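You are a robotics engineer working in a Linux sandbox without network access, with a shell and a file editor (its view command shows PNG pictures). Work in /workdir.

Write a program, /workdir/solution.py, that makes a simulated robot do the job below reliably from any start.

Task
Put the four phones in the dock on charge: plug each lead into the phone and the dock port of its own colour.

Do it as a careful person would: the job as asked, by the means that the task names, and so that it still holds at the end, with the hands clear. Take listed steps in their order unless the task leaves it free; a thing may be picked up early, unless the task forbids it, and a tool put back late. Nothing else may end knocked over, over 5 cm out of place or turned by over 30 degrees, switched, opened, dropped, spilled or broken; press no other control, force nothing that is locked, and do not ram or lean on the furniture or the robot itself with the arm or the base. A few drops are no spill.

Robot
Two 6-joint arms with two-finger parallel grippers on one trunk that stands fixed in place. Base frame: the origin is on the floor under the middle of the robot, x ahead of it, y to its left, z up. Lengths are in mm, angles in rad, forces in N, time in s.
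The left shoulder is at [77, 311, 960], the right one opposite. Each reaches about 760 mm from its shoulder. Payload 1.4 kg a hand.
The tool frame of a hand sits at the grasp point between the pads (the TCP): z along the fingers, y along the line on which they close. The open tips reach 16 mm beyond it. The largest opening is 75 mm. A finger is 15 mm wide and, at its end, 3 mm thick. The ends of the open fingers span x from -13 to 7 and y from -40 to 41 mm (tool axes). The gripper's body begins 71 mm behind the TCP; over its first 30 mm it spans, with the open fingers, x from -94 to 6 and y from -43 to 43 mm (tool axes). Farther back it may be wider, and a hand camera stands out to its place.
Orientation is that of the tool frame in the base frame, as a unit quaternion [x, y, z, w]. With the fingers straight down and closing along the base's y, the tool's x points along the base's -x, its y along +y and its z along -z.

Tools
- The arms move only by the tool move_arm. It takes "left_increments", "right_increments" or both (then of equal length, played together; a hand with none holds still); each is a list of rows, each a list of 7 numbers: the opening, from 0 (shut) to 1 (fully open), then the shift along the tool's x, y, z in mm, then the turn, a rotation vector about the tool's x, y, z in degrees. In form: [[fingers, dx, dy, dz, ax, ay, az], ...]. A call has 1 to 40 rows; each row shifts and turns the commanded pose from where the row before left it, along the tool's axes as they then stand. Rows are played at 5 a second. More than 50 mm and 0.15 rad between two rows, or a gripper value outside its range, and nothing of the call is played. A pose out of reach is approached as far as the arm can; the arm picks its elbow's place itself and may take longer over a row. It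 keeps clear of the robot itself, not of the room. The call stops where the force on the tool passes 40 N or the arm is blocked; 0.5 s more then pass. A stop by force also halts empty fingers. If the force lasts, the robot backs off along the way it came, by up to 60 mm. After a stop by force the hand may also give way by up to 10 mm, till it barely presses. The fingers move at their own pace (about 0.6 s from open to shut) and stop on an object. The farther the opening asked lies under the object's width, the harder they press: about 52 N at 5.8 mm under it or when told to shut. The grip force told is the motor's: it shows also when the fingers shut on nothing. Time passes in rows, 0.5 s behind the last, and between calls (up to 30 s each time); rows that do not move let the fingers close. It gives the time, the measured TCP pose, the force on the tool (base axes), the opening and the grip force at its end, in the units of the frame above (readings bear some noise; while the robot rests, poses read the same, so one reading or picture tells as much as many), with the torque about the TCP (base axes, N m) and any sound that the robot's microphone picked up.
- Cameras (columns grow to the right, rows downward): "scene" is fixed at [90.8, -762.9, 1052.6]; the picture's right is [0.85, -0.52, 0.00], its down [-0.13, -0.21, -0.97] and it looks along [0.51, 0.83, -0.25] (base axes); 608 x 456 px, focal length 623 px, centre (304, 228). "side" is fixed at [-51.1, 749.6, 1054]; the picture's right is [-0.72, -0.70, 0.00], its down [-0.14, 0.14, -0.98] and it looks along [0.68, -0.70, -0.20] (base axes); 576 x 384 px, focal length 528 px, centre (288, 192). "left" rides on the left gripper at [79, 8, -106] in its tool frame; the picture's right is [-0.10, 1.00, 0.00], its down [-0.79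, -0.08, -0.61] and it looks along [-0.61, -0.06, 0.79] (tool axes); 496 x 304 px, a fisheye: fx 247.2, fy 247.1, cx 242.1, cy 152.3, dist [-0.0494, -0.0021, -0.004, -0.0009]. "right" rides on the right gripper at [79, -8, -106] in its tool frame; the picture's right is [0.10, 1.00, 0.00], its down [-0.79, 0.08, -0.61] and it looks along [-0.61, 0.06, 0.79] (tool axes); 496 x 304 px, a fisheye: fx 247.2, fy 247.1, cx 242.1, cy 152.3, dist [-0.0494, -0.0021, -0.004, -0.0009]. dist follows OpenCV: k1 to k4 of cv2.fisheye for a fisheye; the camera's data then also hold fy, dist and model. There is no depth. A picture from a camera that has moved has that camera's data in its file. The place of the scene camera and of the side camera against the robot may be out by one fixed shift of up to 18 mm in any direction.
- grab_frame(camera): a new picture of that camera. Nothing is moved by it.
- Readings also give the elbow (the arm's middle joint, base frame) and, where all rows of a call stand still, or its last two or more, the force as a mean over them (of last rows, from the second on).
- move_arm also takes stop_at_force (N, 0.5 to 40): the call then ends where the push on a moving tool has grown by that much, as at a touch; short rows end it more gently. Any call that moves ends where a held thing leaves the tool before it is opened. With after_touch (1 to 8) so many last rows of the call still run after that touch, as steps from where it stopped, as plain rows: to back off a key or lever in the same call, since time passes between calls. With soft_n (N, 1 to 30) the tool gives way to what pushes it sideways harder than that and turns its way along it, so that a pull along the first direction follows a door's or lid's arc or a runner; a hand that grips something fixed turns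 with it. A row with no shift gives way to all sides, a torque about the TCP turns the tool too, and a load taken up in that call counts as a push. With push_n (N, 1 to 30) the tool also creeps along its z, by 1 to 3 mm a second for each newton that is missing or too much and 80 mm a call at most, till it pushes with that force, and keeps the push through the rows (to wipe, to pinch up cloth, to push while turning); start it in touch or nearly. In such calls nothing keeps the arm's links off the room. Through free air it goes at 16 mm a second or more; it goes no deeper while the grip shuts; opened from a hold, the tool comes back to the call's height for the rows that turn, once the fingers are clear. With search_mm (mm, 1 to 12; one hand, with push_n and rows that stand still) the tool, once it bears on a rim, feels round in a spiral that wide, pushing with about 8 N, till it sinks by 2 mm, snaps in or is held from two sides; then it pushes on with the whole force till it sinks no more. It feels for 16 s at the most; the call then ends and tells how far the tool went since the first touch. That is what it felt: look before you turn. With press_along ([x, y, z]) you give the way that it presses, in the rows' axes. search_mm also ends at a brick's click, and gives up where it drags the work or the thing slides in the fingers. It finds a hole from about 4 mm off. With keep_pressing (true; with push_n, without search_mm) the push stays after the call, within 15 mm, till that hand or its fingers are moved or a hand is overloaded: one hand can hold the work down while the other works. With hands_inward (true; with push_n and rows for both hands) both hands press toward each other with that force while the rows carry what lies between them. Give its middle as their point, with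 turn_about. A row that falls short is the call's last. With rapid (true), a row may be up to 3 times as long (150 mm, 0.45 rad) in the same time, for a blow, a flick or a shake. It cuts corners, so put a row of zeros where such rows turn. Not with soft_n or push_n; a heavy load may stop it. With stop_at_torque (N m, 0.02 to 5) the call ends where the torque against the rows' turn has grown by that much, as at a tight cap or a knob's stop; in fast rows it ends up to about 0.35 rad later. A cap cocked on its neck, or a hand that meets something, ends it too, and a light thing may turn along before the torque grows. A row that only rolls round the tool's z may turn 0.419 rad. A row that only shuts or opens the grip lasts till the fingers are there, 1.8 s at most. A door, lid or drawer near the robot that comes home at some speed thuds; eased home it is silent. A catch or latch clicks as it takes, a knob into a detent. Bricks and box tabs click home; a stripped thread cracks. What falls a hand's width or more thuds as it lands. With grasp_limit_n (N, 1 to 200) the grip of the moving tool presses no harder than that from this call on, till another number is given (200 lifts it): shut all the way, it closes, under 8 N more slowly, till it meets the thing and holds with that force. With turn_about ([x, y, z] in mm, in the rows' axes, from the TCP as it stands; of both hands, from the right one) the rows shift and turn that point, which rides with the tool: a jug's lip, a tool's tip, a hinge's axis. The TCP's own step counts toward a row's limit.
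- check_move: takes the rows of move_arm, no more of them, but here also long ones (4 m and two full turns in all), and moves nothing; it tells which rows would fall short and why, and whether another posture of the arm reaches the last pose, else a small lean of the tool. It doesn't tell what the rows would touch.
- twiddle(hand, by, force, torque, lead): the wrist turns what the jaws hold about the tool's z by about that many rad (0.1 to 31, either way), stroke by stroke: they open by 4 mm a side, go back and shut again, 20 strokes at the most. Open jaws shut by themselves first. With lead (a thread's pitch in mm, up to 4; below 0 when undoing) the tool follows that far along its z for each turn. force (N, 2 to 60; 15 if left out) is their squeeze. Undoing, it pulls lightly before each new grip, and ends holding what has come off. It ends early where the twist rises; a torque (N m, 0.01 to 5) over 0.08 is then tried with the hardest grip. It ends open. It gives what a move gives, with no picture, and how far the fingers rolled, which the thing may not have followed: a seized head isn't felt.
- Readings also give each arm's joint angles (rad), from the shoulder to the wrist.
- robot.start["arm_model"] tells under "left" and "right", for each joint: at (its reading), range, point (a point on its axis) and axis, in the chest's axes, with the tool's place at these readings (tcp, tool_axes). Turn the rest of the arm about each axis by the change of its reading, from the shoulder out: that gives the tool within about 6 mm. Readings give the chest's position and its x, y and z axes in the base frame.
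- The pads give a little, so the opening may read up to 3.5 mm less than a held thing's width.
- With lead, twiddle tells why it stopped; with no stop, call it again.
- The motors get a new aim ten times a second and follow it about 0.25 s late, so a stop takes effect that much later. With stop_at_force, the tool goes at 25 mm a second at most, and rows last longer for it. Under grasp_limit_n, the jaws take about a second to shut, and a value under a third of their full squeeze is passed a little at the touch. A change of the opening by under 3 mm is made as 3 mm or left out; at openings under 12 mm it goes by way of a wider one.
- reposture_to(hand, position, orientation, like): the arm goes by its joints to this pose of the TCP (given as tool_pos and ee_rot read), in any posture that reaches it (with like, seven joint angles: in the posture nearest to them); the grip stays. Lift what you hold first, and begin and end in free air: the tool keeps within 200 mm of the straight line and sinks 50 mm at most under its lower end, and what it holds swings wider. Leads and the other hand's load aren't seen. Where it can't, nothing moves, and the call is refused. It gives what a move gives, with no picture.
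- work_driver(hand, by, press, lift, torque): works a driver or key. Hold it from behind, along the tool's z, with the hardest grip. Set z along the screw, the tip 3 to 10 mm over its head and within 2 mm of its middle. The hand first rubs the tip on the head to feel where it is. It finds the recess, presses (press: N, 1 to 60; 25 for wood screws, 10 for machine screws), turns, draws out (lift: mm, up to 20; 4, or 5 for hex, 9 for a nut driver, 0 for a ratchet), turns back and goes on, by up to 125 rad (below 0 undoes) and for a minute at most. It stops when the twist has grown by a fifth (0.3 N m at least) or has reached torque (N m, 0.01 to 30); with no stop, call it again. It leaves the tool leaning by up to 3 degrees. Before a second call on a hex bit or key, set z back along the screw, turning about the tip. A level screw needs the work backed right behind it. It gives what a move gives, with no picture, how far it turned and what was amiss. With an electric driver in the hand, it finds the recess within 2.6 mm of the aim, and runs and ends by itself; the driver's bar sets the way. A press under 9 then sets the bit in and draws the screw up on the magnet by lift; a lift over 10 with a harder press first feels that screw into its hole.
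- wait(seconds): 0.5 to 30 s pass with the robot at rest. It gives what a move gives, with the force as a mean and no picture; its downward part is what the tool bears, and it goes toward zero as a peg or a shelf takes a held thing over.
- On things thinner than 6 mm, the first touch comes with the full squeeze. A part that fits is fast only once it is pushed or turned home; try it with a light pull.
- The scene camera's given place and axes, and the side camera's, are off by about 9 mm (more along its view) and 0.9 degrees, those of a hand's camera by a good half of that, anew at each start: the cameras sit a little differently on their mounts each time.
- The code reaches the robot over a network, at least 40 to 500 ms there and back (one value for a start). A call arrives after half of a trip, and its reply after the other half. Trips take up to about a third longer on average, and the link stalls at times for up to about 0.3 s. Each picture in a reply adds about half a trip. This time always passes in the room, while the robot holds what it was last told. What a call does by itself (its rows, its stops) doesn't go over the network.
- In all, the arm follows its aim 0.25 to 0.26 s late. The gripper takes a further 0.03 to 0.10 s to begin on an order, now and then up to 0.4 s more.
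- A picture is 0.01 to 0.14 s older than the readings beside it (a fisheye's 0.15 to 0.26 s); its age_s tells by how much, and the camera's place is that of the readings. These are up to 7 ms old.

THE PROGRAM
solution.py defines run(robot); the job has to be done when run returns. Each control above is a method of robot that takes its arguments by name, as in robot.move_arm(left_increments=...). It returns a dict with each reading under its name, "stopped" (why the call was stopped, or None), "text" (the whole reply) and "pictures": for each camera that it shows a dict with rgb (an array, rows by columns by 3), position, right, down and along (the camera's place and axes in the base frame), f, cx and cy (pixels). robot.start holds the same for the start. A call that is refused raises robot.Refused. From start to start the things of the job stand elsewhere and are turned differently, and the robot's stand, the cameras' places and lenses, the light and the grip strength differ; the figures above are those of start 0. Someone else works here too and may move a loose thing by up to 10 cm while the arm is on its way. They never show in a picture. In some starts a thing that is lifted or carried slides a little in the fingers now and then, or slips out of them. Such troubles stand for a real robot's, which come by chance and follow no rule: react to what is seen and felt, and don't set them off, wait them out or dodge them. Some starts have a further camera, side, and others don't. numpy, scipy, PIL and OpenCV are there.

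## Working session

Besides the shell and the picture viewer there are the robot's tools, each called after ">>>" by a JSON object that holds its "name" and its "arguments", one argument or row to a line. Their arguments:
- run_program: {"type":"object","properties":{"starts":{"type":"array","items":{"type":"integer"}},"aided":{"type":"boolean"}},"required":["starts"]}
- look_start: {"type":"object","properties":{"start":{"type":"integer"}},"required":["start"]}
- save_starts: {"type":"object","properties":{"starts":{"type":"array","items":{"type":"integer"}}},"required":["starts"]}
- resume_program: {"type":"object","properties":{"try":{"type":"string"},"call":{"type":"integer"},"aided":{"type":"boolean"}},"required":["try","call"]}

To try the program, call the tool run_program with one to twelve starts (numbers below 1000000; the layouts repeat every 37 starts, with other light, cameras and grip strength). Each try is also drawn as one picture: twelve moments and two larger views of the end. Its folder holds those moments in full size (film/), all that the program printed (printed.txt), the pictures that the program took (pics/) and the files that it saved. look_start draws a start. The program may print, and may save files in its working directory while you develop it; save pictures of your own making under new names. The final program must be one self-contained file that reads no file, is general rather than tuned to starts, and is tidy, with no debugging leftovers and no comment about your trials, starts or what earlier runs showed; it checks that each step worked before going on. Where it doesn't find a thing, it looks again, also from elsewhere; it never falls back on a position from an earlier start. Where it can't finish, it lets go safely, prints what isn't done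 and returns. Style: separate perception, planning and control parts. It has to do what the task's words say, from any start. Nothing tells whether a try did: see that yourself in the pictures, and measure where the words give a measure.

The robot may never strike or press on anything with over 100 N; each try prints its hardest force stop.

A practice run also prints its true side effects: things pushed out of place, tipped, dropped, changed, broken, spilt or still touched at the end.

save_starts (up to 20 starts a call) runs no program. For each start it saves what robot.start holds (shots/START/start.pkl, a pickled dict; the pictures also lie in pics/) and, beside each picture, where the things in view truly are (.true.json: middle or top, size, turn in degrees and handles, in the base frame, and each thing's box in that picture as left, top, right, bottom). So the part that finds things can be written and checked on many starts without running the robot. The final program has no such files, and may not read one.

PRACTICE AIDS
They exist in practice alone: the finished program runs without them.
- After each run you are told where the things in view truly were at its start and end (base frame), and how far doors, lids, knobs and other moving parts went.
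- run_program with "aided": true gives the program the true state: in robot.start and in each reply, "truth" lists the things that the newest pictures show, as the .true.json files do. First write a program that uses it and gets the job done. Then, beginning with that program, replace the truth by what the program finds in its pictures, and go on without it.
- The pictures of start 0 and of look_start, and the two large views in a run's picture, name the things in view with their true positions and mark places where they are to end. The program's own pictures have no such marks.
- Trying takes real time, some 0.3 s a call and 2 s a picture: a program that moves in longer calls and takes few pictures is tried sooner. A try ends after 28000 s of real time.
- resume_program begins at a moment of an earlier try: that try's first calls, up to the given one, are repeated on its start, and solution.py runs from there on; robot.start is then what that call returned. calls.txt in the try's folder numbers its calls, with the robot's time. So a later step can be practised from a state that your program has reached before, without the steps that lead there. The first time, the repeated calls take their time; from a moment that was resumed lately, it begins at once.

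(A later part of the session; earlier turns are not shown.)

```bash
cd /workdir; cat src/a_head.py src/b_perception.py
```

```text
"""Put the four phones in the dock on charge.

Each lead goes with its wide plug into the dock port of its colour and with its slim plug
into the phone of its colour. All fine work is guided by the hand cameras.

Lengths are in mm, forces in N and turns in degrees (joint angles in rad). Unless said
otherwise, poses are in the dock frame: its origin lies on the bench under the middle of the
dock's front, x points into the dock, y to the left and z up.
"""
import contextlib
import copy
import itertools
from collections import namedtuple

import cv2
import numpy as np
from scipy.ndimage import gaussian_filter1d, maximum_filter
from scipy.optimize import least_squares
from scipy.spatial.transform import Rotation

# ======================================================================================
# Shapes of the things and of the hand
# ======================================================================================

# The body of a plug and the length of its metal tip.
PlugShape = namedtuple("PlugShape", "name length width height tip")
WIDE = PlugShape("wide", 26.0, 16.0, 9.0, 9.0)
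SLIM = PlugShape("slim", 23.0, 13.0, 8.0, 7.0)
PLUG_ROUNDING = 1.0

COLOURS = ("yellow", "purple", "green", "orange")
BENCH_HEIGHT = 720.0
DOCK_DEPTH, DOCK_HALF_WIDTH, DOCK_TOP = 144.0, 185.0, 58.0
# Lowest and highest corners of the dock's body and of the phones on it.
DOCK_BOXES = [((0, -DOCK_HALF_WIDTH, 0), (DOCK_DEPTH, DOCK_HALF_WIDTH, 44)), ((0, -170, 0), (DOCK_DEPTH, 170, DOCK_TOP))]
RAILS_Y, RAIL_TOP = (164.0, 82.0, 0.0, -82.0, -164.0), 54.0
DOCK_PORTS_Y, DOCK_PORT_Z = (164.0, 82.0, -82.0, -164.0), 22.0
PHONE_PORTS_Y, PHONE_PORT_Z = (123.0, 41.0, -41.0, -123.0), 51.0

FULL_OPENING = 75.0
# The corner of the fingertips on the camera's side, in the tool frame. A "hand pose" has its
# origin there and the tool's axes.
TIP_CORNER = np.array([7.0, 0.0, 16.0])
# Sections of a finger in the hand frame: z, x of its far edge, thickness.
FINGER_SECTIONS = np.array([[0, -11, 3], [-16, -23, 6], [-36, -42, 17], [-56, -67, 29], [-74, -101, 38]], float)

X_AXIS, Y_AXIS, Z_AXIS = np.eye(3)


class Trouble(Exception):
    """A step did not work out."""


# ======================================================================================
# Geometry
# ======================================================================================

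def frame(rotation=None, origin=(0.0, 0.0, 0.0)):
    pose = np.eye(4)
    if rotation is not None:
        pose[:3, :3] = rotation
    pose[:3, 3] = origin
    return pose


def invert(pose):
    return frame(pose[:3, :3].T, -pose[:3, :3].T @ pose[:3, 3])


def carry(pose, points):
    return np.asarray(points, float) @ pose[:3, :3].T + pose[:3, 3]


def twist(vector):
    """The pose of a shift and a rotation vector."""
    return frame(cv2.Rodrigues(np.radians(np.asarray(vector[3:], float)))[0], vector[:3])


def untwist(pose):
    return np.r_[pose[:3, 3], Rotation.from_matrix(pose[:3, :3]).as_rotvec(degrees=True)]


def level(x, y, z, yaw=0.0):
    return twist([x, y, z, 0, 0, yaw])


def shifted(pose, by):
    return frame(pose[:3, :3], pose[:3, 3] + by)


def apart(pose, other):
    return float(np.linalg.norm(pose[:3, 3] - other[:3, 3]))


def heading(pose):
    """The yaw of a plug or of a hand, read from its y axis."""
    return float(np.degrees(np.arctan2(-pose[0, 1], pose[1, 1])))


def hand_pose(point, yaw, tilt):
    """Fingers down at a point, leaning back by tilt so that the camera looks along yaw."""
    return level(*point, yaw) @ twist([0, 0, 0, 0, 180 - tilt, 0])


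def unit(vectors):
    return vectors / (np.linalg.norm(vectors, axis=-1, keepdims=True) + 1e-9)


def rotation_of(columns):
    u, _, vt = np.linalg.svd(np.array(columns, float).T)
    return u @ vt


def in_sight(points, eye, boxes):
    """Which points can be seen from eye past the boxes."""
    seen = np.ones(points.shape[:-1], bool)
    for low, high in boxes:
        near, far = ((np.asarray(corner) + margin - eye) / (points - eye + 1e-9) for corner, margin in ((low, -2), (high, 2)))
        seen &= np.minimum(near, far).max(axis=-1) > np.minimum(1, np.maximum(near, far).min(axis=-1))
    return seen


def port_pose(slot, shape):
    """The pose of a plug that is home in its port."""
    if shape is WIDE:
        return level(0, DOCK_PORTS_Y[slot], DOCK_PORT_Z)
    return level(0, PHONE_PORTS_Y[slot], PHONE_PORT_Z)


# ======================================================================================
# Perception
# ======================================================================================

# log(R/G) and log(B/G) of the four colours, then of grey, wood and other things around.
HUES = np.array([[0.2, -1.55], [0.42, 0.75], [-0.8, -0.5], [0.72, -1.1],
                 [0, 0], [0.14, -0.6], [-0.55, 0.12], [-0.45, 0.5], [0.8, -0.2], [-0.2, -0.5]])
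DARK = -1

# Points on the edges of a model, with the way out of its paint, the way along the edge and the
# index of the paint's colour (or DARK).
Outline = namedtuple("Outline", "points outward along paint")
Fit = namedtuple("Fit", "values pose information inliers share")


def join(outlines):
    return Outline(*(np.concatenate(parts) for parts in zip(*outlines)))


def select(outline, keep):
    return Outline(*(part[keep] for part in outline))


def edge(start, end, places, outward, paint):
    start, end = np.asarray(start, float), np.asarray(end, float)
    count = len(places)
    return Outline(start + np.outer(places, end - start), np.tile(outward, (count, 1)).astype(float),
                   np.tile(unit(end - start), (count, 1)), np.full(count, paint))


def rectangle(middle, half_u, half_v, counts, paint, hole=False):
    """The outline of a painted rectangle, or of a rectangular hole in paint."""
    sides = []
    for across, along, count in ((half_v, half_u, counts[0]), (half_u, half_v, counts[1])):
        places = np.linspace(0.14, 0.86, count) if count > 1 else [0.5]
        for side in (across, -across):
            sides.append(edge(middle + side - along, middle + side + along, places,
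                              unit(-side if hole else side), paint))
    return join(sides)


def dock_outline(paints, eye, plug_boxes):
    """The coloured squares on the dock's front, the ports and the screens, as far as seen from eye."""
    front, top = [], []
    for slot, paint in enumerate(paints):
        port, phone_port = port_pose(slot, WIDE)[:3, 3], port_pose(slot, SLIM)[:3, 3]
        front += [rectangle(port - 0.8 * Z_AXIS, 15 * Y_AXIS, 14.65 * Z_AXIS, (8, 8), paint),
                  rectangle(port, 7.05 * Y_AXIS, 3.25 * Z_AXIS, (5, 1), paint, hole=True),
                  rectangle(phone_port, 5.5 * Y_AXIS, 2.2 * Z_AXIS, (4, 2), paint, hole=True)]
        screen = np.array([69.8, phone_port[1], DOCK_TOP])
        top.append(rectangle(screen, 63.7 * X_AXIS, 30.5 * Y_AXIS, (14, 6), paint, hole=True))
    outline = join([select(face, unit(eye - face.points) @ normal > 0.14)
                    for face, normal in ((join(front), -X_AXIS), (join(top), Z_AXIS))])
    return select(outline, in_sight(outline.points, eye, plug_boxes))


def fingertip_outline(opening):
    """The fingertips as the hand's own camera sees them, in the hand frame."""
    parts = []
    for side in (1, -1):
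        corners = np.array([[0, 5.6, -16], [0, 2.75, 0], [0, 0, 0], [-11, 0, -0.2], [-23, 0, -13.6]])
        corners[:, 1] = side * (corners[:, 1] + opening / 2)
        places = (np.linspace(0.05, 0.88, 8), (0.35, 0.5, 0.65), np.linspace(0.25, 0.9, 4), np.linspace(0.15, 0.95, 6))
        outwards = (side * Y_AXIS, Z_AXIS, -side * Y_AXIS, -side * Y_AXIS)
        parts += [edge(a, b, p, o, DARK) for a, b, p, o in zip(corners, corners[1:], places, outwards)]
    return join(parts)


def plug_outline(shape, paint, eye):
    """The silhouette of a plug's body from eye, less what its cord hides.

    The plug frame has its origin where the metal tip leaves the body, and x along the tip.
    """
    half = np.array([shape.length, shape.width, shape.height]) / 2 - PLUG_ROUNDING
    middle = np.array([-shape.length / 2, 0, 0])
    parts = []
    for axis, count in enumerate((7, 9, 4)):
        along = np.eye(3)[axis]
        for signs in itertools.product((1, -1), repeat=2):
            corner = np.insert(np.array(signs, float), axis, 0.0)
            centre = middle + corner * half
            normal = unit(np.cross(along, eye - centre))
            normal *= np.sign(normal @ corner)
            if np.all(normal * corner >= 0):
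                rim, reach = centre + PLUG_ROUNDING * normal, along * (half[axis] - 0.8)
                parts.append(edge(rim - reach, rim + reach, np.linspace(0, 1, count), normal, paint))
    outline = join(parts)
    cord = np.outer(-shape.length - np.arange(0, 22, 2.0), X_AXIS) - eye
    sights = unit(outline.points - eye)
    misses = np.linalg.norm(np.cross(sights[:, None], cord[None]), axis=2)
    return select(outline, (misses > np.interp(np.arange(11), (0, 5), (4.2, 3.3))).all(axis=1))


class Picture:
    """A picture of a hand camera, with its lens and a map of how like each colour it is."""

    def __init__(self, data):
        self.rgb = data["rgb"].astype(np.float32)
        self.focal = np.array([data["f"], data.get("fy", data["f"])])
        self.centre = np.array([data["cx"], data["cy"]])
        self.lens = np.r_[np.array(data["dist"])[::-1], 1.0]
        self.read_pose = frame(rotation_of([data["right"], data["down"], data["along"]]), data["position"])
        smooth = cv2.GaussianBlur(self.rgb, (0, 0), 0.7) + 3
        self.hue = np.log(smooth[..., [0, 2]] / smooth[..., 1:2])
        distance = ((self.hue[:, :, None] - HUES.astype(np.float32)) ** 2).sum(axis=-1) / (2 * 0.22 ** 2)
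        weight = np.exp(distance.min(axis=-1, keepdims=True) - distance)
        self.brightness = smooth.max(axis=-1)
        lit = (cv2.GaussianBlur(self.brightness, (0, 0), 1.5) > 12).astype(np.float32)
        self.visible = cv2.erode(lit, np.ones((7, 7), np.uint8), borderValue=0)
        self.likeness = (weight / weight.sum(axis=-1, keepdims=True))[..., :4] * lit[..., None]

    def project(self, points):
        radius = np.hypot(points[..., 0], points[..., 1]) + 1e-9
        angle = np.arctan2(radius, points[..., 2])
        bent = np.where(angle < 1.45, angle * np.polyval(self.lens, angle ** 2), 9.0)
        return points[..., :2] * (bent / radius)[..., None] * self.focal + self.centre

    @staticmethod
    def sample(image, pixels):
        flat = pixels.reshape(-1, 2).astype(np.float32)
        grid = np.vstack([flat, np.zeros((-len(flat) % 512, 2), np.float32)]).reshape(-1, 512, 2)
        values = cv2.remap(image, grid, None, cv2.INTER_LINEAR).reshape(-1, *image.shape[2:])
        return values[:len(flat)].reshape(pixels.shape[:-1] + image.shape[2:])

    def hide(self, points):
        """Take what a body with these corners covers out of the visible part."""
        hull = cv2.convexHull(np.rint(self.project(points)).astype(np.int32))
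        cv2.fillConvexPoly(self.visible, hull, 0.0)
        cv2.polylines(self.visible, [hull], True, 0.0, 3)

    def hide_fingers(self, hand_in_camera, opening):
        for side in (1, -1):
            rings = [[[x, side * (opening / 2 + y), z] for x, y in ((0, 0), (0, thick), (far, 0), (far / 2, thick))]
                     for z, far, thick in FINGER_SECTIONS]
            for low, high in zip(rings, rings[1:]):
                self.hide(carry(hand_in_camera, low + high))


def find_edges(picture, pose, outline, reach, masked, on_bench):
    """Search across each point of an outline for its edge, up to reach pixels either way.

    Returns the places found, the directions of search and which of them can be trusted.
    """
    pixels = picture.project(carry(pose, outline.points))
    along = unit(picture.project(carry(pose, outline.points + outline.along)) - pixels)
    across = np.c_[along[:, 1], -along[:, 0]]
    scale = ((picture.project(carry(pose, outline.points + outline.outward)) - pixels) * across).sum(axis=1)
    across *= np.sign(scale)[:, None]
    steps = np.arange(-reach - 3, reach + 3.01, 0.5)
    line = pixels[:, None] + steps[:, None] * across[:, None]
    rgb = sum(picture.sample(picture.rgb, line + 0.8 * k * along[:, None]) for k in (-1, 0, 1)) / 3
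    change = 2 * gaussian_filter1d(rgb, 1.2, axis=1, order=1)
    contrast = np.linalg.norm(change - 0.6 * change.mean(axis=2, keepdims=True), axis=2)
    inner, outer = slice(2, -10), slice(10, -2)
    if DARK in outline.paint:
        light = rgb.max(axis=2)
        fitting = 1.0 * (light[:, outer] > 1.4 * light[:, inner]) * (light[:, inner] < 110)
    else:
        likeness = np.take_along_axis(picture.sample(picture.likeness, line), outline.paint[:, None, None], 2)[..., 0]
        colour = np.linalg.norm(rgb - rgb.mean(axis=2, keepdims=True), axis=2) * likeness
        fitting = np.where((likeness[:, inner] > 0.3) & (colour[:, outer] < 0.6 * colour[:, inner]), 1.0, 0.25 * (reach <= 2))
        if on_bench:
            hue = picture.sample(picture.hue, line)
            gain = ((hue[:, inner] - hue[:, outer]) * unit(HUES[outline.paint, None] - hue[:, outer])).sum(axis=2)
            plain = picture.sample(picture.likeness, line)[:, outer].sum(axis=2) < 0.3
            fitting = np.maximum(fitting, plain * np.clip((gain - 0.06) / 0.25, 0, 1))
    fitting *= (contrast[:, 6:-6] >= contrast[:, 5:-7]) & (contrast[:, 6:-6] > contrast[:, 7:-5])
    score = fitting * contrast[:, 6:-6] * np.exp(-0.5 * (steps[6:-6] / (0.8 * reach)) ** 2)
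    rows, best = np.arange(len(pixels)), score.argmax(axis=1) + 6
    before, peak, after = contrast[rows, best - 1], contrast[rows, best], contrast[rows, best + 1]
    offset = steps[best] + 0.25 * np.clip((before - after) / np.minimum(before - 2 * peak + after, -1e-6), -2, 2)
    seen = np.abs(scale) > 0.25
    if masked:
        seen &= picture.sample(picture.visible, pixels) > 0.99
    return pixels + offset[:, None] * across, across, seen & (score.max(axis=1) > 1.2), seen


def fit_outline(picture, outline, place, spread, start=None, reaches=(3, 2, 1.5), masked=True):
    """Fit a model's edges to a picture.

    place(values) is the model's pose in the camera, and the values are expected to be zero
    within spread. outline is an Outline, or a function of the camera's place in the model.
    """
    spread = np.asarray(spread, float)
    values = np.zeros(len(spread)) if start is None else np.array(start, float)
    for reach in reaches:
        pose = place(values)
        edges = outline(invert(pose)[:3, 3]) if callable(outline) else outline
        found, across, good, seen = find_edges(picture, pose, edges, reach, masked, callable(outline))
        points, found, across = edges.points[good], found[good], across[good]
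        noise = max(0.4, reach / 4)

        def misfit(trial):
            return ((picture.project(carry(place(trial), points)) - found) * across).sum(axis=1) / noise

        for _ in range(4):
            error = misfit(values)
            slopes = np.stack([(misfit(values + 0.01 * step) - error) / 0.01 for step in np.eye(len(values))], axis=1)
            weighted = slopes.T / (1 + error ** 2)
            information = weighted @ slopes / 2
            values -= np.linalg.solve(information + np.diag(spread ** -2), weighted @ error / 2 + values / spread ** 2)
    inliers = int((np.abs(misfit(values)) * noise < 0.7).sum())
    return Fit(values, place(values), information, inliers, inliers / max(1, seen.sum()))


def find_camera_mount(pictures, given_mount):
    """Where the camera truly sits on the hand, from pictures of the wide open fingers."""
    outline = fingertip_outline(FULL_OPENING)
    lateral = np.arange(-15, 15.1, 1.5)
    shifts = np.array(list(itertools.product(lateral, lateral, np.arange(-27, 27.1, 3))))
    to_camera = invert(given_mount)
    rim = carry(to_camera, outline.points)[None] - shifts[:, None]
    outward = 1.3 * outline.outward @ to_camera[:3, :3].T
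    lens = pictures[0]
    inside, outside = lens.project(rim - outward), lens.project(rim + outward)
    score = 0
    for picture in pictures:
        light = np.log(picture.brightness + 10)
        score = score + np.clip(picture.sample(light, outside) - picture.sample(light, inside), -0.3, 0.7).sum(axis=1)
    start = np.r_[shifts[score.argmax()], 0, 0, 0]
    fits = [fit_outline(picture, outline, lambda v: invert(given_mount @ twist(v)), [8, 8, 15, 0.4, 0.4, 0.4],
                        start, masked=False) for picture in pictures]
    best = max(fit.share for fit in fits)
    good = [fit.values for fit in fits if fit.share > 0.8 * best]
    return given_mount @ twist(np.median(good, axis=0)) if best > 0.8 else None


def dock_marks():
    """Points that show the colour of a slot (positive weight) or must not: x, y, z, slot, weight."""
    marks = []
    for slot, (port_y, phone_y) in enumerate(zip(DOCK_PORTS_Y, PHONE_PORTS_Y)):
        marks += [(0, port_y + y, DOCK_PORT_Z + z, slot, 1.0) for y in (-10, 10) for z in (-9, 8)]
        marks += [(0, port_y + y, DOCK_PORT_Z + z, slot, -0.7) for y, z in ((-24, 0), (24, 0), (0, -23))]
        marks += [(0, phone_y + y, PHONE_PORT_Z + 1, slot, 1.0) for y in (-26, -14, 14, 26)]
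        marks += [(x, phone_y + y, DOCK_TOP - 1, slot, 0.7) for x in (20, 55, 90, 125) for y in (-33.5, 33.5)]
        marks += [(x, phone_y + y, DOCK_TOP, slot, -0.7) for x in (22, 110) for y in (-16, 16)]
    return np.array(marks, float)


def score_dock_poses(picture, poses, blur):
    """For each pose of the dock in the camera, how well each slot shows each colour."""
    marks = dock_marks()
    points = np.einsum("kij,nj->kni", poses[:, :3, :3], marks[:, :3]) + poses[:, None, :3, 3]
    shown = picture.sample(cv2.GaussianBlur(picture.likeness, (0, 0), blur), picture.project(points))
    return (shown * marks[:, 4, None].astype(np.float32)).reshape(len(poses), 4, -1, 4).sum(axis=2)


def search_dock(picture, camera):
    """Search the bench for the dock. Returns its pose in camera's frame of reference and the
    colours of its slots from left to right, or None."""
    orders = np.array(list(itertools.permutations(range(4))))
    to_camera = invert(camera)
    best, spans = np.array([470.0, 0.0, BENCH_HEIGHT, 0.0]), ((220, 7), (330, 7), (0, 1), (24, 6))
    for blur in (3.0, 1.5, 0.8):
        grid = best + np.array(list(itertools.product(*(np.arange(-s, s + 0.1, step) for s, step in spans))))
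        turns = Rotation.from_rotvec(np.outer(grid[:, 3], Z_AXIS), degrees=True).as_matrix()
        poses = np.tile(np.eye(4), (len(grid), 1, 1))
        poses[:, :3, :3], poses[:, :3, 3] = turns, grid[:, :3]
        shown = np.concatenate([score_dock_poses(picture, to_camera @ part, blur)
                                for part in np.array_split(poses, 1 + len(poses) // 4000)])
        totals = shown[:, np.arange(4), orders].sum(axis=2)
        index, order = np.unravel_index(totals.argmax(), totals.shape)
        best, spans = grid[index], ((18, 3), (18, 3), (18, 6), (6, 1.5))
    if totals.max() < 14 or np.sort(shown[index, np.arange(4), orders[order]])[1] < 1.5:
        return None
    return level(*best), tuple(orders[order])


def fit_dock(picture, hand, mount, doubt, paints, plug_boxes):
    """Fit the dock's edges; the values are the correction of the expected hand pose, whose
    covariance is doubt."""
    outline = dock_outline(paints, (hand @ mount)[:3, 3], plug_boxes)
    if len(outline.points) < 30:
        return None
    spread = 2 * np.sqrt(np.diag(doubt)) + 0.3

    def place(values):
        return invert(hand @ twist(values) @ mount)

    fit = fit_outline(picture, outline, place, spread)
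    start, scatter = np.zeros(6), np.linalg.cholesky(doubt + 1e-4 * np.eye(6))
    if fit.share < 0.75:
        random = np.random.default_rng(0)
        for size, blur in ((1.3, 3.0), (0.5, 1.5), (0.2, 0.8)):
            trials = start + size * random.normal(size=(1500, 6)) @ scatter.T
            shown = score_dock_poses(picture, np.array([place(trial) for trial in trials]), blur)
            start = trials[shown[:, np.arange(4), paints].sum(axis=1).argmax()]
        fit = max(fit, fit_outline(picture, outline, place, spread, start, (5, 3, 2, 1.5)), key=lambda f: f.inliers)
    return fit if fit.share > 0.58 and fit.inliers > 35 else None


def fit_plug(picture, camera, shape, paint, pose, spread, reaches=(3, 2, 1.5), masked=True):
    """Fit a plug's silhouette near an expected pose. Returns the fit and the pose found."""
    centre = frame(origin=(-shape.length / 2, 0, 0))
    fit = fit_outline(picture, lambda eye: plug_outline(shape, paint, eye),
                      lambda v: invert(camera) @ pose @ centre @ twist(v) @ invert(centre),
                      spread, reaches=reaches, masked=masked)
    return fit, camera @ fit.pose


class BenchMap:
    """A picture's colours laid out on the bench at the height of a lying plug, 1 mm a cell.

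    What the fingers or the given boxes hide is left out.
    """

    def __init__(self, picture, camera, boxes, middle, radius):
        self.corner = np.asarray(middle[:2], float) - radius
        x, y = np.meshgrid(*(self.corner[:, None] + np.arange(2 * radius + 1)))
        cells, eye = np.dstack([x, y, np.full_like(x, 4.5)]), camera[:3, 3]
        pixels = picture.project(carry(invert(camera), cells))
        seen = (picture.sample(picture.visible, pixels) > 0.99) & (np.hypot(x - eye[0], y - eye[1]) < 2.2 * eye[2])
        self.seen = (seen & in_sight(cells, eye, boxes)).astype(np.float32)
        self.likeness = picture.sample(picture.likeness, pixels) * self.seen[..., None]

    def at(self, points):
        return Picture.sample(self.likeness, np.asarray(points)[..., :2] - self.corner)

    def shows(self, points):
        return Picture.sample(self.seen, np.asarray(points)[..., :2] - self.corner).min() > 0.99

    def plug_candidates(self, paint, count):
        """The most plug-like places of a colour: the body's middle and its yaw."""
        x, y = np.meshgrid(*[np.arange(-24, 25.0)] * 2)
        yaws = np.arange(-180, 180, 7.5)
        image = np.ascontiguousarray(self.likeness[..., paint])
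        scores = []
        for yaw in np.radians(yaws):
            along, across = x * np.cos(yaw) + y * np.sin(yaw), np.abs(y * np.cos(yaw) - x * np.sin(yaw))
            body = (np.abs(along) < 11) & (across < 5.5)
            neck = (along < -14) & (along > -22) & (across < 2)
            flank = (np.abs(along) < 12) & (across > 11) & (across < 15)
            ahead = (along > 17) & (along < 22) & (across < 7)
            kernel = sum(weight * part / part.sum() for weight, part in ((1, body), (0.3, neck), (-0.7, flank), (-0.5, ahead)))
            scores.append(cv2.filter2D(image, -1, kernel.astype(np.float32), borderType=cv2.BORDER_CONSTANT))
        score = np.max(scores, axis=0)
        peaks = np.argwhere((score == maximum_filter(score, 17)) & (score > 0.55))
        peaks = sorted(peaks, key=lambda peak: -score[tuple(peak)])[:count]
        return [(self.corner + (column, row), yaws[np.argmax([s[row, column] for s in scores])]) for row, column in peaks]

    def follow_cord(self, paint, plug, shape):
        """Poses along the cord from a plug's rear, 5 mm apart, each with x towards the plug."""
        bends = np.array([0, -5, 5, -10, 10, -18, 18, -28, 28])
        point, yaw, sites = carry(plug, [-shape.length - 8, 0, 0])[:2], heading(plug), []
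        for _ in range(26):
            ways = -np.c_[np.cos(np.radians(yaw + bends)), np.sin(np.radians(yaw + bends))]
            shown = np.sqrt(self.at(point + ways[:, None] * np.arange(3, 16, 2)[:, None])[..., paint]).mean(axis=1)
            best = np.argmax(shown - 0.002 * np.abs(bends))
            point, yaw = point + 5 * ways[best], yaw + bends[best]
            sites.append(level(*point, 0, yaw))
        return sites

    def cord_near(self, paint, site):
        """The pose of the cord next to an expected one, or None."""
        trials = [site @ level(0, y, 0, yaw) for y in np.arange(-16, 16.1, 1) for yaw in np.arange(-30, 31, 5)]
        strips = np.array([[[x, y, 0] for x in range(-12, 13, 2)] for y in (0, -1, 1, -6, 6)])
        scores = [self.at(carry(trial, strips))[..., paint].mean(axis=1) @ (0.4, 0.3, 0.3, -0.5, -0.5) for trial in trials]
        return trials[np.argmax(scores)] if max(scores) > 0.25 else None


# A plug seen lying on the bench, with the map that it was found on.
Lying = namedtuple("Lying", "shape pose quality bench")


def find_plugs(picture, camera, bench, paint):
    """The plugs of one lead that a picture shows lying on the bench, by shape."""
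    found = []
    for index, (place, yaw) in enumerate(bench.plug_candidates(paint, 4)):
        for shape in (WIDE, SLIM):
            pose = level(*place, shape.height / 2, yaw) @ level(shape.length / 2, 0, 0)
            fit, pose = fit_plug(picture, camera, shape, paint, pose, [8, 8, 1.5, 2, 2, 15], (5, 3, 2, 1.5))
            rim = carry(pose, [[x, y, 0] for x in (-shape.length - 3, 2) for y in (-5, 5)])
            neck = bench.at(carry(pose, [[-shape.length - 4, 0, 0]]))[0, paint]
            if fit.share > 0.5 and fit.inliers >= 10 and bench.shows(rim) and neck > 0.3:
                found.append(Lying(shape, pose, fit.share - abs(fit.values[2]) / 20, bench))
    readings = [(plug,) for plug in found] + [
        pair for pair in itertools.combinations(found, 2)
        if pair[0].shape is not pair[1].shape and apart(pair[0].pose, pair[1].pose) > 12]
    best = max(readings, key=lambda plugs: sum(plug.quality - 0.45 for plug in plugs), default=())
    return {plug.shape: plug for plug in best}


def refine_plug(picture, camera, shape, paint, pose):
    """The pose of a plug that lies at a known height near an expected one, or None."""
    fits = [fit_plug(picture, camera, shape, paint, pose @ level(x, y, 0), [4, 4, 0.3, 1, 1, 4], (5, 3, 2, 1.5))
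            for x, y in ((0, 0), (-7, 0), (7, 0), (0, 5), (0, -5), (-7, 5), (-7, -5))]
    fit, pose = max(fits, key=lambda entry: entry[0].inliers)
    return pose if fit.share > 0.45 and fit.inliers >= 10 else None


def paint_shown(picture, camera, shape, paint, pose):
    """How much of its colour shows at the rear of a plug that is expected to have this pose."""
    rear = [[-shape.length, y, z] for y in (-4, 0, 4) for z in (-2, 0, 2)]
    return picture.sample(picture.likeness, picture.project(carry(invert(camera) @ pose, rear)))[:, paint].mean()


def find_held_plug(picture, mount, shape, paint, held):
    """The pose of a plug between the pads (in the hand frame), or None if it does not show.

    It was taken as held, but may have slid or tipped since. That shows in its shaded top face:
    the picture darkens at the rear edge and loses the plug's tint at the front edge.
    """
    eye = carry(invert(held), mount[:3, 3])
    pivot = frame(origin=(13 - shape.length, 0, 0))
    across = unit(np.cross(Y_AXIS, eye - pivot[:3, 3]))
    offsets = np.arange(-9, 9.01, 0.1)

    def step_in(image, x):
        line = np.array([[x, y, shape.height / 2 - 0.3] for y in np.linspace(-0.33, 0.33, 9) * shape.width])
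        pixels = picture.project(carry(invert(mount) @ held, line + offsets[:, None, None] * across))
        return -10 * gaussian_filter1d(picture.sample(image, pixels).mean(axis=1), 4, order=1)

    rear = step_in(np.log(picture.brightness + 5), 0.3 - shape.length)
    front = step_in(picture.hue @ unit(HUES[paint]).astype(np.float32), -1.4)
    pitches = np.degrees(np.subtract.outer(offsets, offsets) / (shape.length * across[2]))
    score = np.add.outer(np.minimum(rear, 0.3) + 0.1 * rear, 2 * front) - (pitches / 50) ** 2
    at_rear, at_front = np.unravel_index(score.argmax(), score.shape)
    if front[at_front] < 0.1:
        return None
    pitch = pitches[at_rear, at_front]
    tipped = pivot @ twist([0, 0, 0, 0, pitch * np.clip(abs(pitch) / 3 - 1, 0, 1), 0]) @ invert(pivot)
    nose = shape.height / 2 * Z_AXIS
    return held @ shifted(tipped, (offsets[at_front] - (carry(tipped, nose) - nose) @ across) * across)


def find_seated_plug(picture, camera, shape, paint, port):
    """How far a plug stands out of its port, or None if it is not in the port."""
    fits = [fit_plug(picture, camera, shape, paint, port @ level(-out, 0, 0), [4, 0.4, 0.3, 0.4, 1, 0.7])
            for out in (0, shape.tip / 2, shape.tip)]
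    fit, pose = max(fits, key=lambda entry: entry[0].inliers)
    return port[0, 3] - pose[0, 3] if fit.share > 0.45 and fit.inliers >= 10 else None
```

```bash
cd /workdir; cat src/c_model.py src/d_planning.py
```

```text
# ======================================================================================
# Models of an arm and of the dock
# ======================================================================================

class Chain:
    """An arm's kinematics as its motors read them: joint angles to hand pose in the base frame."""

    JOINTS = [0, 1, 3, 4, 5, 6]
    STIFFNESS = np.array([280.0, 300.0, 300.0, 15.0, 11.0, 10.0]) * 1000  # N mm / rad

    def __init__(self, start, side):
        model = start["arm_model"][side]
        chest = np.array(start["chest position"])
        self.rest = np.array(model["at"])[self.JOINTS]
        self.limits = np.array(model["range"])[self.JOINTS]
        self.points = np.array(model["point"])[self.JOINTS] + chest
        self.axes = unit(np.array(model["axis"])[self.JOINTS])
        self.hand = frame(rotation_of(model["tool_axes"]), model["tcp"] + chest) @ frame(origin=TIP_CORNER)

    def forward(self, angles):
        """The hand pose and its Jacobian."""
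        pose, points, axes = np.eye(4), [], []
        for point, axis, angle in zip(self.points, self.axes, angles - self.rest):
            points.append(carry(pose, point))
            axes.append(pose[:3, :3] @ axis)
            turn = cv2.Rodrigues(axis * angle)[0]
            pose = pose @ frame(turn, point - turn @ point)
        pose = pose @ self.hand
        return pose, np.c_[np.cross(axes, pose[:3, 3] - points), axes].T

    def inverse(self, target, angles, offsets=0.0):
        """The joint angles for a hand pose, found from angles near them, and by how much they miss it."""
        lever = np.repeat([1.0, 200.0], 3)
        for _ in range(30):
            pose, jacobian = self.forward(angles + offsets)
            turn = cv2.Rodrigues(target[:3, :3] @ pose[:3, :3].T)[0].ravel()
            miss = np.r_[target[:3, 3] - pose[:3, 3], turn] * lever
            if np.linalg.norm(miss) < 0.003:
                break
            jacobian *= lever[:, None]
            step = np.linalg.solve(jacobian.T @ jacobian + 4 * np.eye(6), jacobian.T @ miss)
            angles = np.clip(angles + step * min(1.0, 0.4 / np.abs(step).max()), *self.limits.T)
        return angles, np.linalg.norm(miss)


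class Calibration:
    """Where the hand truly is against the dock, given the joint readings: a Kalman filter.

    Its state is the dock's place and yaw in the base frame, the offsets of the joints, the
    offset of the hand, and a passing offset of the hand that fades as the arm moves on.
    """

    DOCK, JOINTS, HAND, PASSING = slice(0, 4), slice(4, 10), slice(10, 16), slice(16, 22)
    PASSING_SPREAD = np.repeat([1.5, 0.6], 3)

    def __init__(self, chain, dock):
        self.chain = chain
        self.state = np.r_[dock[:3, 3], heading(dock), np.zeros(18)]
        spread = np.r_[30, 30, 10, 8, 1.5, 1.5, 1.5, 4, 4, 4, 3, 3, 3, 1, 1, 1, self.PASSING_SPREAD]
        self.covariance = np.diag(spread ** 2.0)

    @property
    def dock(self):
        return level(*self.state[self.DOCK])

    def hand(self, angles, state=None):
        state = self.state if state is None else state
        arm = self.chain.forward(angles + np.radians(state[self.JOINTS]))[0]
        return invert(level(*state[self.DOCK])) @ arm @ twist(state[self.HAND] + state[self.PASSING])

    def angles(self, hand, near):
        """The readings at which the hand has this pose, and by how much they miss it."""
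        target = self.dock @ hand @ invert(twist(self.state[self.HAND] + self.state[self.PASSING]))
        return self.chain.inverse(target, near, np.radians(self.state[self.JOINTS]))

    def slopes(self, angles):
        back = invert(self.hand(angles))
        return np.stack([untwist(back @ self.hand(angles, self.state + 0.01 * step)) / 0.01
                         for step in np.eye(len(self.state))], axis=1)

    def doubt(self, angles):
        """The covariance of the hand's pose, in its own axes."""
        slopes = self.slopes(angles)
        return slopes @ self.covariance @ slopes.T

    def travel(self, distance):
        fading = np.ones(len(self.state))
        fading[self.PASSING] = np.exp(-distance / 200)
        self.state *= fading
        self.covariance *= np.outer(fading, fading)
        self.covariance[self.PASSING, self.PASSING] += np.diag((1 - fading[self.PASSING] ** 2) * self.PASSING_SPREAD ** 2)

    def loosen(self, play):
        """Allow for the hand to have given way by about this much, unseen by the motors."""
        self.covariance[self.PASSING, self.PASSING] += np.diag(np.repeat([play, play / 3], 3) ** 2)

    def loosen_dock(self, play):
        """Allow for the dock to have slid by about this much."""
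        self.covariance[self.DOCK, self.DOCK] += np.diag([play, play, 0, play / 3]) ** 2

    def absorb(self, angles, hand, information):
        """Take in a measured pose of the hand, with the information in it (in the hand's axes)."""
        before = self.state.copy()
        for _ in range(2):
            slopes = self.slopes(angles)
            surprise = untwist(invert(self.hand(angles)) @ hand) + slopes @ (self.state - before)
            shared = self.covariance @ slopes.T
            gain = shared @ np.linalg.solve(np.eye(6) + information @ slopes @ shared, information)
            self.state = before + gain @ surprise
        self.covariance -= gain @ shared.T
        self.covariance = (self.covariance + self.covariance.T) / 2


class Dock:
    """What both arms know of the dock: its slots' colours and the ports that may hold a plug."""

    def __init__(self):
        self.paints = None
        self.occupied = set()

    def plug_boxes(self):
        """The room that the plugged plugs and the necks of their cords take."""
        boxes = []
        for slot, shape in self.occupied:
            port, half = port_pose(slot, shape)[:3, 3], np.array([0, shape.width, shape.height]) / 2
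            boxes.append((port - half - (shape.length + 10) * X_AXIS, port + half))
        return boxes

    def boxes(self):
        return DOCK_BOXES + self.plug_boxes()


# ======================================================================================
# Planning
# ======================================================================================

TRAVEL_HEIGHT = 105.0
HOVER_HEIGHT = 28.0
DRAG_HEIGHTS = (22.0, 42.0, 72.0)
CORD_OPENING, CORD_TILT, CORD_HEIGHT = 18.0, 30.0, 10.0
# The fingers must lean back far enough to clear the dock's front when the plug is home.
GRIP_TILTS = {WIDE: (30, 26, 23), SLIM: (30, 24, 18, 12)}
# More upright grips fit into tighter places, but serve only to lay the plug elsewhere.
SHIFT_TILTS = (15, 6, -3, -12)

# A way to take a lying plug: the hand's pose on the bench, its opening and its tilt.
Grip = namedtuple("Grip", "plug hand opening tilt")


def at_height(pose, height):
    return shifted(pose, (0, 0, height - pose[2, 3]))


def route(start, end):
    """Hand poses that lead up, across and down from one pose to another."""
    if np.linalg.norm(start[:2, 3] - end[:2, 3]) < 30:
        return [end]
    return [at_height(pose, TRAVEL_HEIGHT) for pose in (start, end) if pose[2, 3] < TRAVEL_HEIGHT - 5] + [end]


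def hand_hull(opening):
    """Points on the outside of the fingers and of the camera, in the hand frame."""
    points = [(72, 0, -122) + 26 * unit(np.array(way, float)) for way in itertools.product((-1, 0, 1), repeat=3)]
    for depth in np.arange(0, 75, 3.0):
        far, thick = (np.interp(depth, -FINGER_SECTIONS[:, 0], FINGER_SECTIONS[:, k]) for k in (1, 2))
        points += [(share * far, side * (opening / 2 + out * thick), -depth) for side in (1, -1)
                   for share, out in ((0, 0), (0, 0.5), (0, 1), (0.25, 1), (0.5, 1), (0.75, 0.5), (1, 0), (0.5, 0))]
    return np.array(points)


def plug_hull(shape, pose):
    """Points on the outside of a plug."""
    body = itertools.product((-shape.length, 0), (shape.width / 2, -shape.width / 2), (shape.height / 2, -shape.height / 2))
    tip = itertools.product((shape.tip,), (shape.width / 3, -shape.width / 3), (2, -2))
    return carry(pose, [*body, *tip])


def loaded_hull(shape, held, opening):
    """Points on the outside of the hand and of the plug in it."""
    return np.vstack([hand_hull(opening), plug_hull(shape, held)])


def clearance(points, boxes):
    """The least distance of points from boxes and from the room under them."""
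    gaps = [np.maximum(0, np.maximum(np.r_[low[:2], -np.inf] - points, points - high)) for low, high in boxes]
    return min((np.linalg.norm(gap, axis=-1).min() for gap in gaps), default=np.inf)


def crowding(bench, paint, site, width, opening):
    """How much other cord lies where the fingers come down and close on a thing of this width."""
    zone = np.array([[x, side * y, 0] for x in range(-3, 13, 2) for y in np.arange(width / 2, opening / 2 + 4) for side in (1, -1)])
    shown = bench.at(carry(site, zone))
    shown[np.abs(zone[:, 1]) < width / 2 + 5, paint] = 0
    return float((shown * (shown > 0.2)).sum(axis=1).mean())


def grip_site(pose, shape):
    """Where the fingertips' corner takes a plug: low, just ahead of its rear."""
    return level(*carry(pose, [4 - shape.length, 0, -shape.height / 2]), heading(pose))


def hand_at(site, tilt):
    return hand_pose(site[:3, 3], heading(site), tilt)


def holding(shape, tilt):
    """The pose of a plug in a hand that took it as planned."""
    return invert(hand_at(grip_site(np.eye(4), shape), tilt))


def before_port(port, shape, gap, rise=0.0):
    """The pose of a plug whose tip is this far from its port."""
    return shifted(port, (-shape.tip - gap, 0, rise))


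def plan_grip(arm, plug, paint, port, fussy):
    """A grip on a lying plug that serves to plug it into port or, without a port, to shift it. None if there is none."""
    site = at_height(grip_site(plug.pose, plug.shape), 0)
    for tilt in SHIFT_TILTS if port is None else GRIP_TILTS[plug.shape]:
        hand = hand_at(site, tilt)
        onward = [] if port is None else route(hand, before_port(port, plug.shape, 5) @ invert(holding(plug.shape, tilt)))
        for opening in plug.shape.width + np.array([14.0, 9.0]):
            if clearance(carry(hand, hand_hull(opening)), arm.dock.boxes()) < 2.5:
                continue
            if fussy and crowding(plug.bench, paint, site, plug.shape.width, opening) > 0.03:
                continue
            if arm.can_reach(*route(arm.hand, hand), *onward):
                return Grip(plug, hand, opening, tilt)
            break
    return None


def plan_pull(arm, plug, paint):
    """Where to pinch the cord of a plug that lies too far off and how far to draw it, or None."""
    if arm.spans(shifted(hand_at(grip_site(plug.pose, plug.shape), CORD_TILT), 10 * X_AXIS)):
        return None
    boxes = arm.dock.boxes()
    for site in plug.bench.follow_cord(paint, plug.pose, plug.shape)[3:]:
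        hand = hand_at(site, CORD_TILT)
        if abs(heading(site)) > 60 or not arm.spans(shifted(hand, 12 * X_AXIS)):
            continue
        if clearance(carry(hand, hand_hull(CORD_OPENING)), boxes) < 4 or crowding(plug.bench, paint, site, 4, CORD_OPENING) > 0.03:
            continue
        for length in np.arange(np.clip(plug.pose[0, 3] - 110, 50, 140), 39, -20):
            way = [shifted(hand, (-share * length, 0, CORD_HEIGHT)) for share in (0, 1)]
            if clearance(sweep(way, hand_hull(CORD_OPENING)), boxes) > 4 and arm.can_reach(*route(arm.hand, hand), *way):
                return site, length
    return None


def port_views(sign, port_y):
    """Hand poses from which the camera looks steeply down on a plugged plug."""
    return [hand_pose((x, port_y + sign * y, z), 0, tilt) for x, y, z, tilt in ((-10, 0, 115, -15), (-10, 30, 115, -5), (-20, -20, 130, -15))]


def survey_poses(sign, port_y, tethered):
    """Hand poses from which to look for a lead, the likeliest first."""
    front = [(-20, port_y + sign * 30, 140, -15), (-20, sign * 240, 140, -15), (-70, port_y - sign * 40, 170, -15)]
    side = [(35, sign * 280, 150, 0), (110, sign * 235, 150, 10), (110, sign * 340, 150, 10), (0, sign * 400, 170, -10),
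            (190, sign * 190, 150, 20), (190, sign * 300, 170, 20), (110, sign * 440, 170, 10)]
    return [hand_pose((x, y, z), 0, tilt) for x, y, z, tilt in (front + side if tethered else side[:3] + front[:2] + side[3:])]


def drag_way(pose, goal, sign, height, yaw):
    """Poses of a plug, low over the bench, from where it lay around the dock's corner to a goal."""
    way = [at_height(pose, height)]
    lane = sign * (DOCK_HALF_WIDTH + 65)
    x, y = pose[:2, 3]
    if x > -5:
        y = sign * max(sign * y, sign * lane)
        way += [level(min(x, max(x - 30, DOCK_DEPTH + 40)), y, height, yaw), level(goal[0, 3], lane, height, yaw / 2)]
    return way + [at_height(goal, height), goal]


def sweep(hands, points):
    """Where points of the hand get to on a way through these poses."""
    moves = [(start, untwist(invert(start) @ end)) for start, end in zip(hands, hands[1:])]
    return np.vstack([carry(start @ twist(share * move), points) for start, move in moves for share in np.linspace(0, 1, 20)])


def plan_carry(arm, shape, held, port):
    """Hand poses that bring the held plug near its port, to where the plain front of the dock is
    behind it as the camera sees it."""
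    hull, plug = loaded_hull(shape, held, shape.width), arm.hand @ held
    asides = [(0, side * 41, 0) for side in (arm.sign, -arm.sign)] if shape is WIDE else [(0, 0, -18)]
    yaws = (np.clip(heading(plug), -30, 30), 0)
    for aside, height, gap, yaw in itertools.product(asides + [(0, 0, 55)], DRAG_HEIGHTS, (14, 9, 5), yaws):
        stop = shifted(before_port(port, shape, gap), aside)
        way = [pose @ invert(held) for pose in drag_way(plug, stop, arm.sign, height, yaw)]
        onward = way + [before_port(port, shape, 5) @ invert(held)]
        if clearance(sweep(onward, hull), arm.dock.boxes()) > 2 and clearance(sweep(way, hull), arm.dock.plug_boxes()) > 7 \
                and arm.can_reach(*onward):
            return way
    raise Trouble("there is no way to the port")


def can_plug_in(arm, shape, held, port):
    """Whether the hand can bring a plug home as it holds it."""
    way = [before_port(port, shape, 5) @ invert(held), port @ invert(held)]
    return clearance(carry(way[1], hand_hull(shape.width)), DOCK_BOXES) > 0 and arm.can_reach(*way)


def plan_rest(arm, shape, held, port):
    """Hand poses that lay the held plug down where it is easy to take again: aside of its port, so that
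    its cord lies slack, or else close by."""
    hand, boxes, hull = arm.hand, arm.dock.boxes(), loaded_hull(shape, held, shape.width + 10)
    steps = sorted(itertools.product((0, -15, -30), arm.sign * np.arange(-45, 241, 15)), key=np.linalg.norm)
    spots = [shifted(at_height(hand @ held, shape.height / 2), (x, y, 0)) for x, y in steps]
    if hand[0, 3] < 20 and abs(hand[1, 3]) < DOCK_HALF_WIDTH + 60:
        spots[:0] = [level(x, port[1, 3] + arm.sign * y, shape.height / 2, arm.sign * np.sign(y) * yaw)
                     for y in (90, 120, 150, -90) for x in (-50, -65, -38) for yaw in (55, 70)]
    margin = min(2, clearance(carry(hand, hull), boxes) - 0.5)
    for spot, height in itertools.product(spots, (max(hand[2, 3], 12), DRAG_HEIGHTS[-1])):
        end, again = at_height(spot @ invert(held), 0), spot @ invert(holding(shape, GRIP_TILTS[shape][1]))
        way = [at_height(pose, height) for pose in (hand, shifted(hand, min(0, end[0, 3] - hand[0, 3]) * X_AXIS), end)] + [end]
        if clearance(carry(again, hand_hull(shape.width + 14)), boxes) > 8 and clearance(carry(end, hull), boxes) > 3 \
                and clearance(sweep([hand] + way, hull), boxes) > margin and arm.can_reach(*way, again):
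            return way
    return [at_height(hand, 0)]


def hold_poses(arm, port_y):
    """Hand poses that press a rail of the dock down without being in the other hand's way."""
    poses = []
    for y in sorted((y for y in RAILS_Y if arm.sign * (y - port_y) > 120), key=lambda y: abs(abs(y - port_y) - 170)):
        towards = np.array([70, y]) - arm.shoulder[:2]
        yaw = np.degrees(np.arctan2(towards[1], towards[0]))
        poses += [hand_pose((x, y, RAIL_TOP), turn, tilt) for x, turn, tilt in ((70, 0, 10), (70, yaw, 22), (50, yaw, 35))]
    return poses
```

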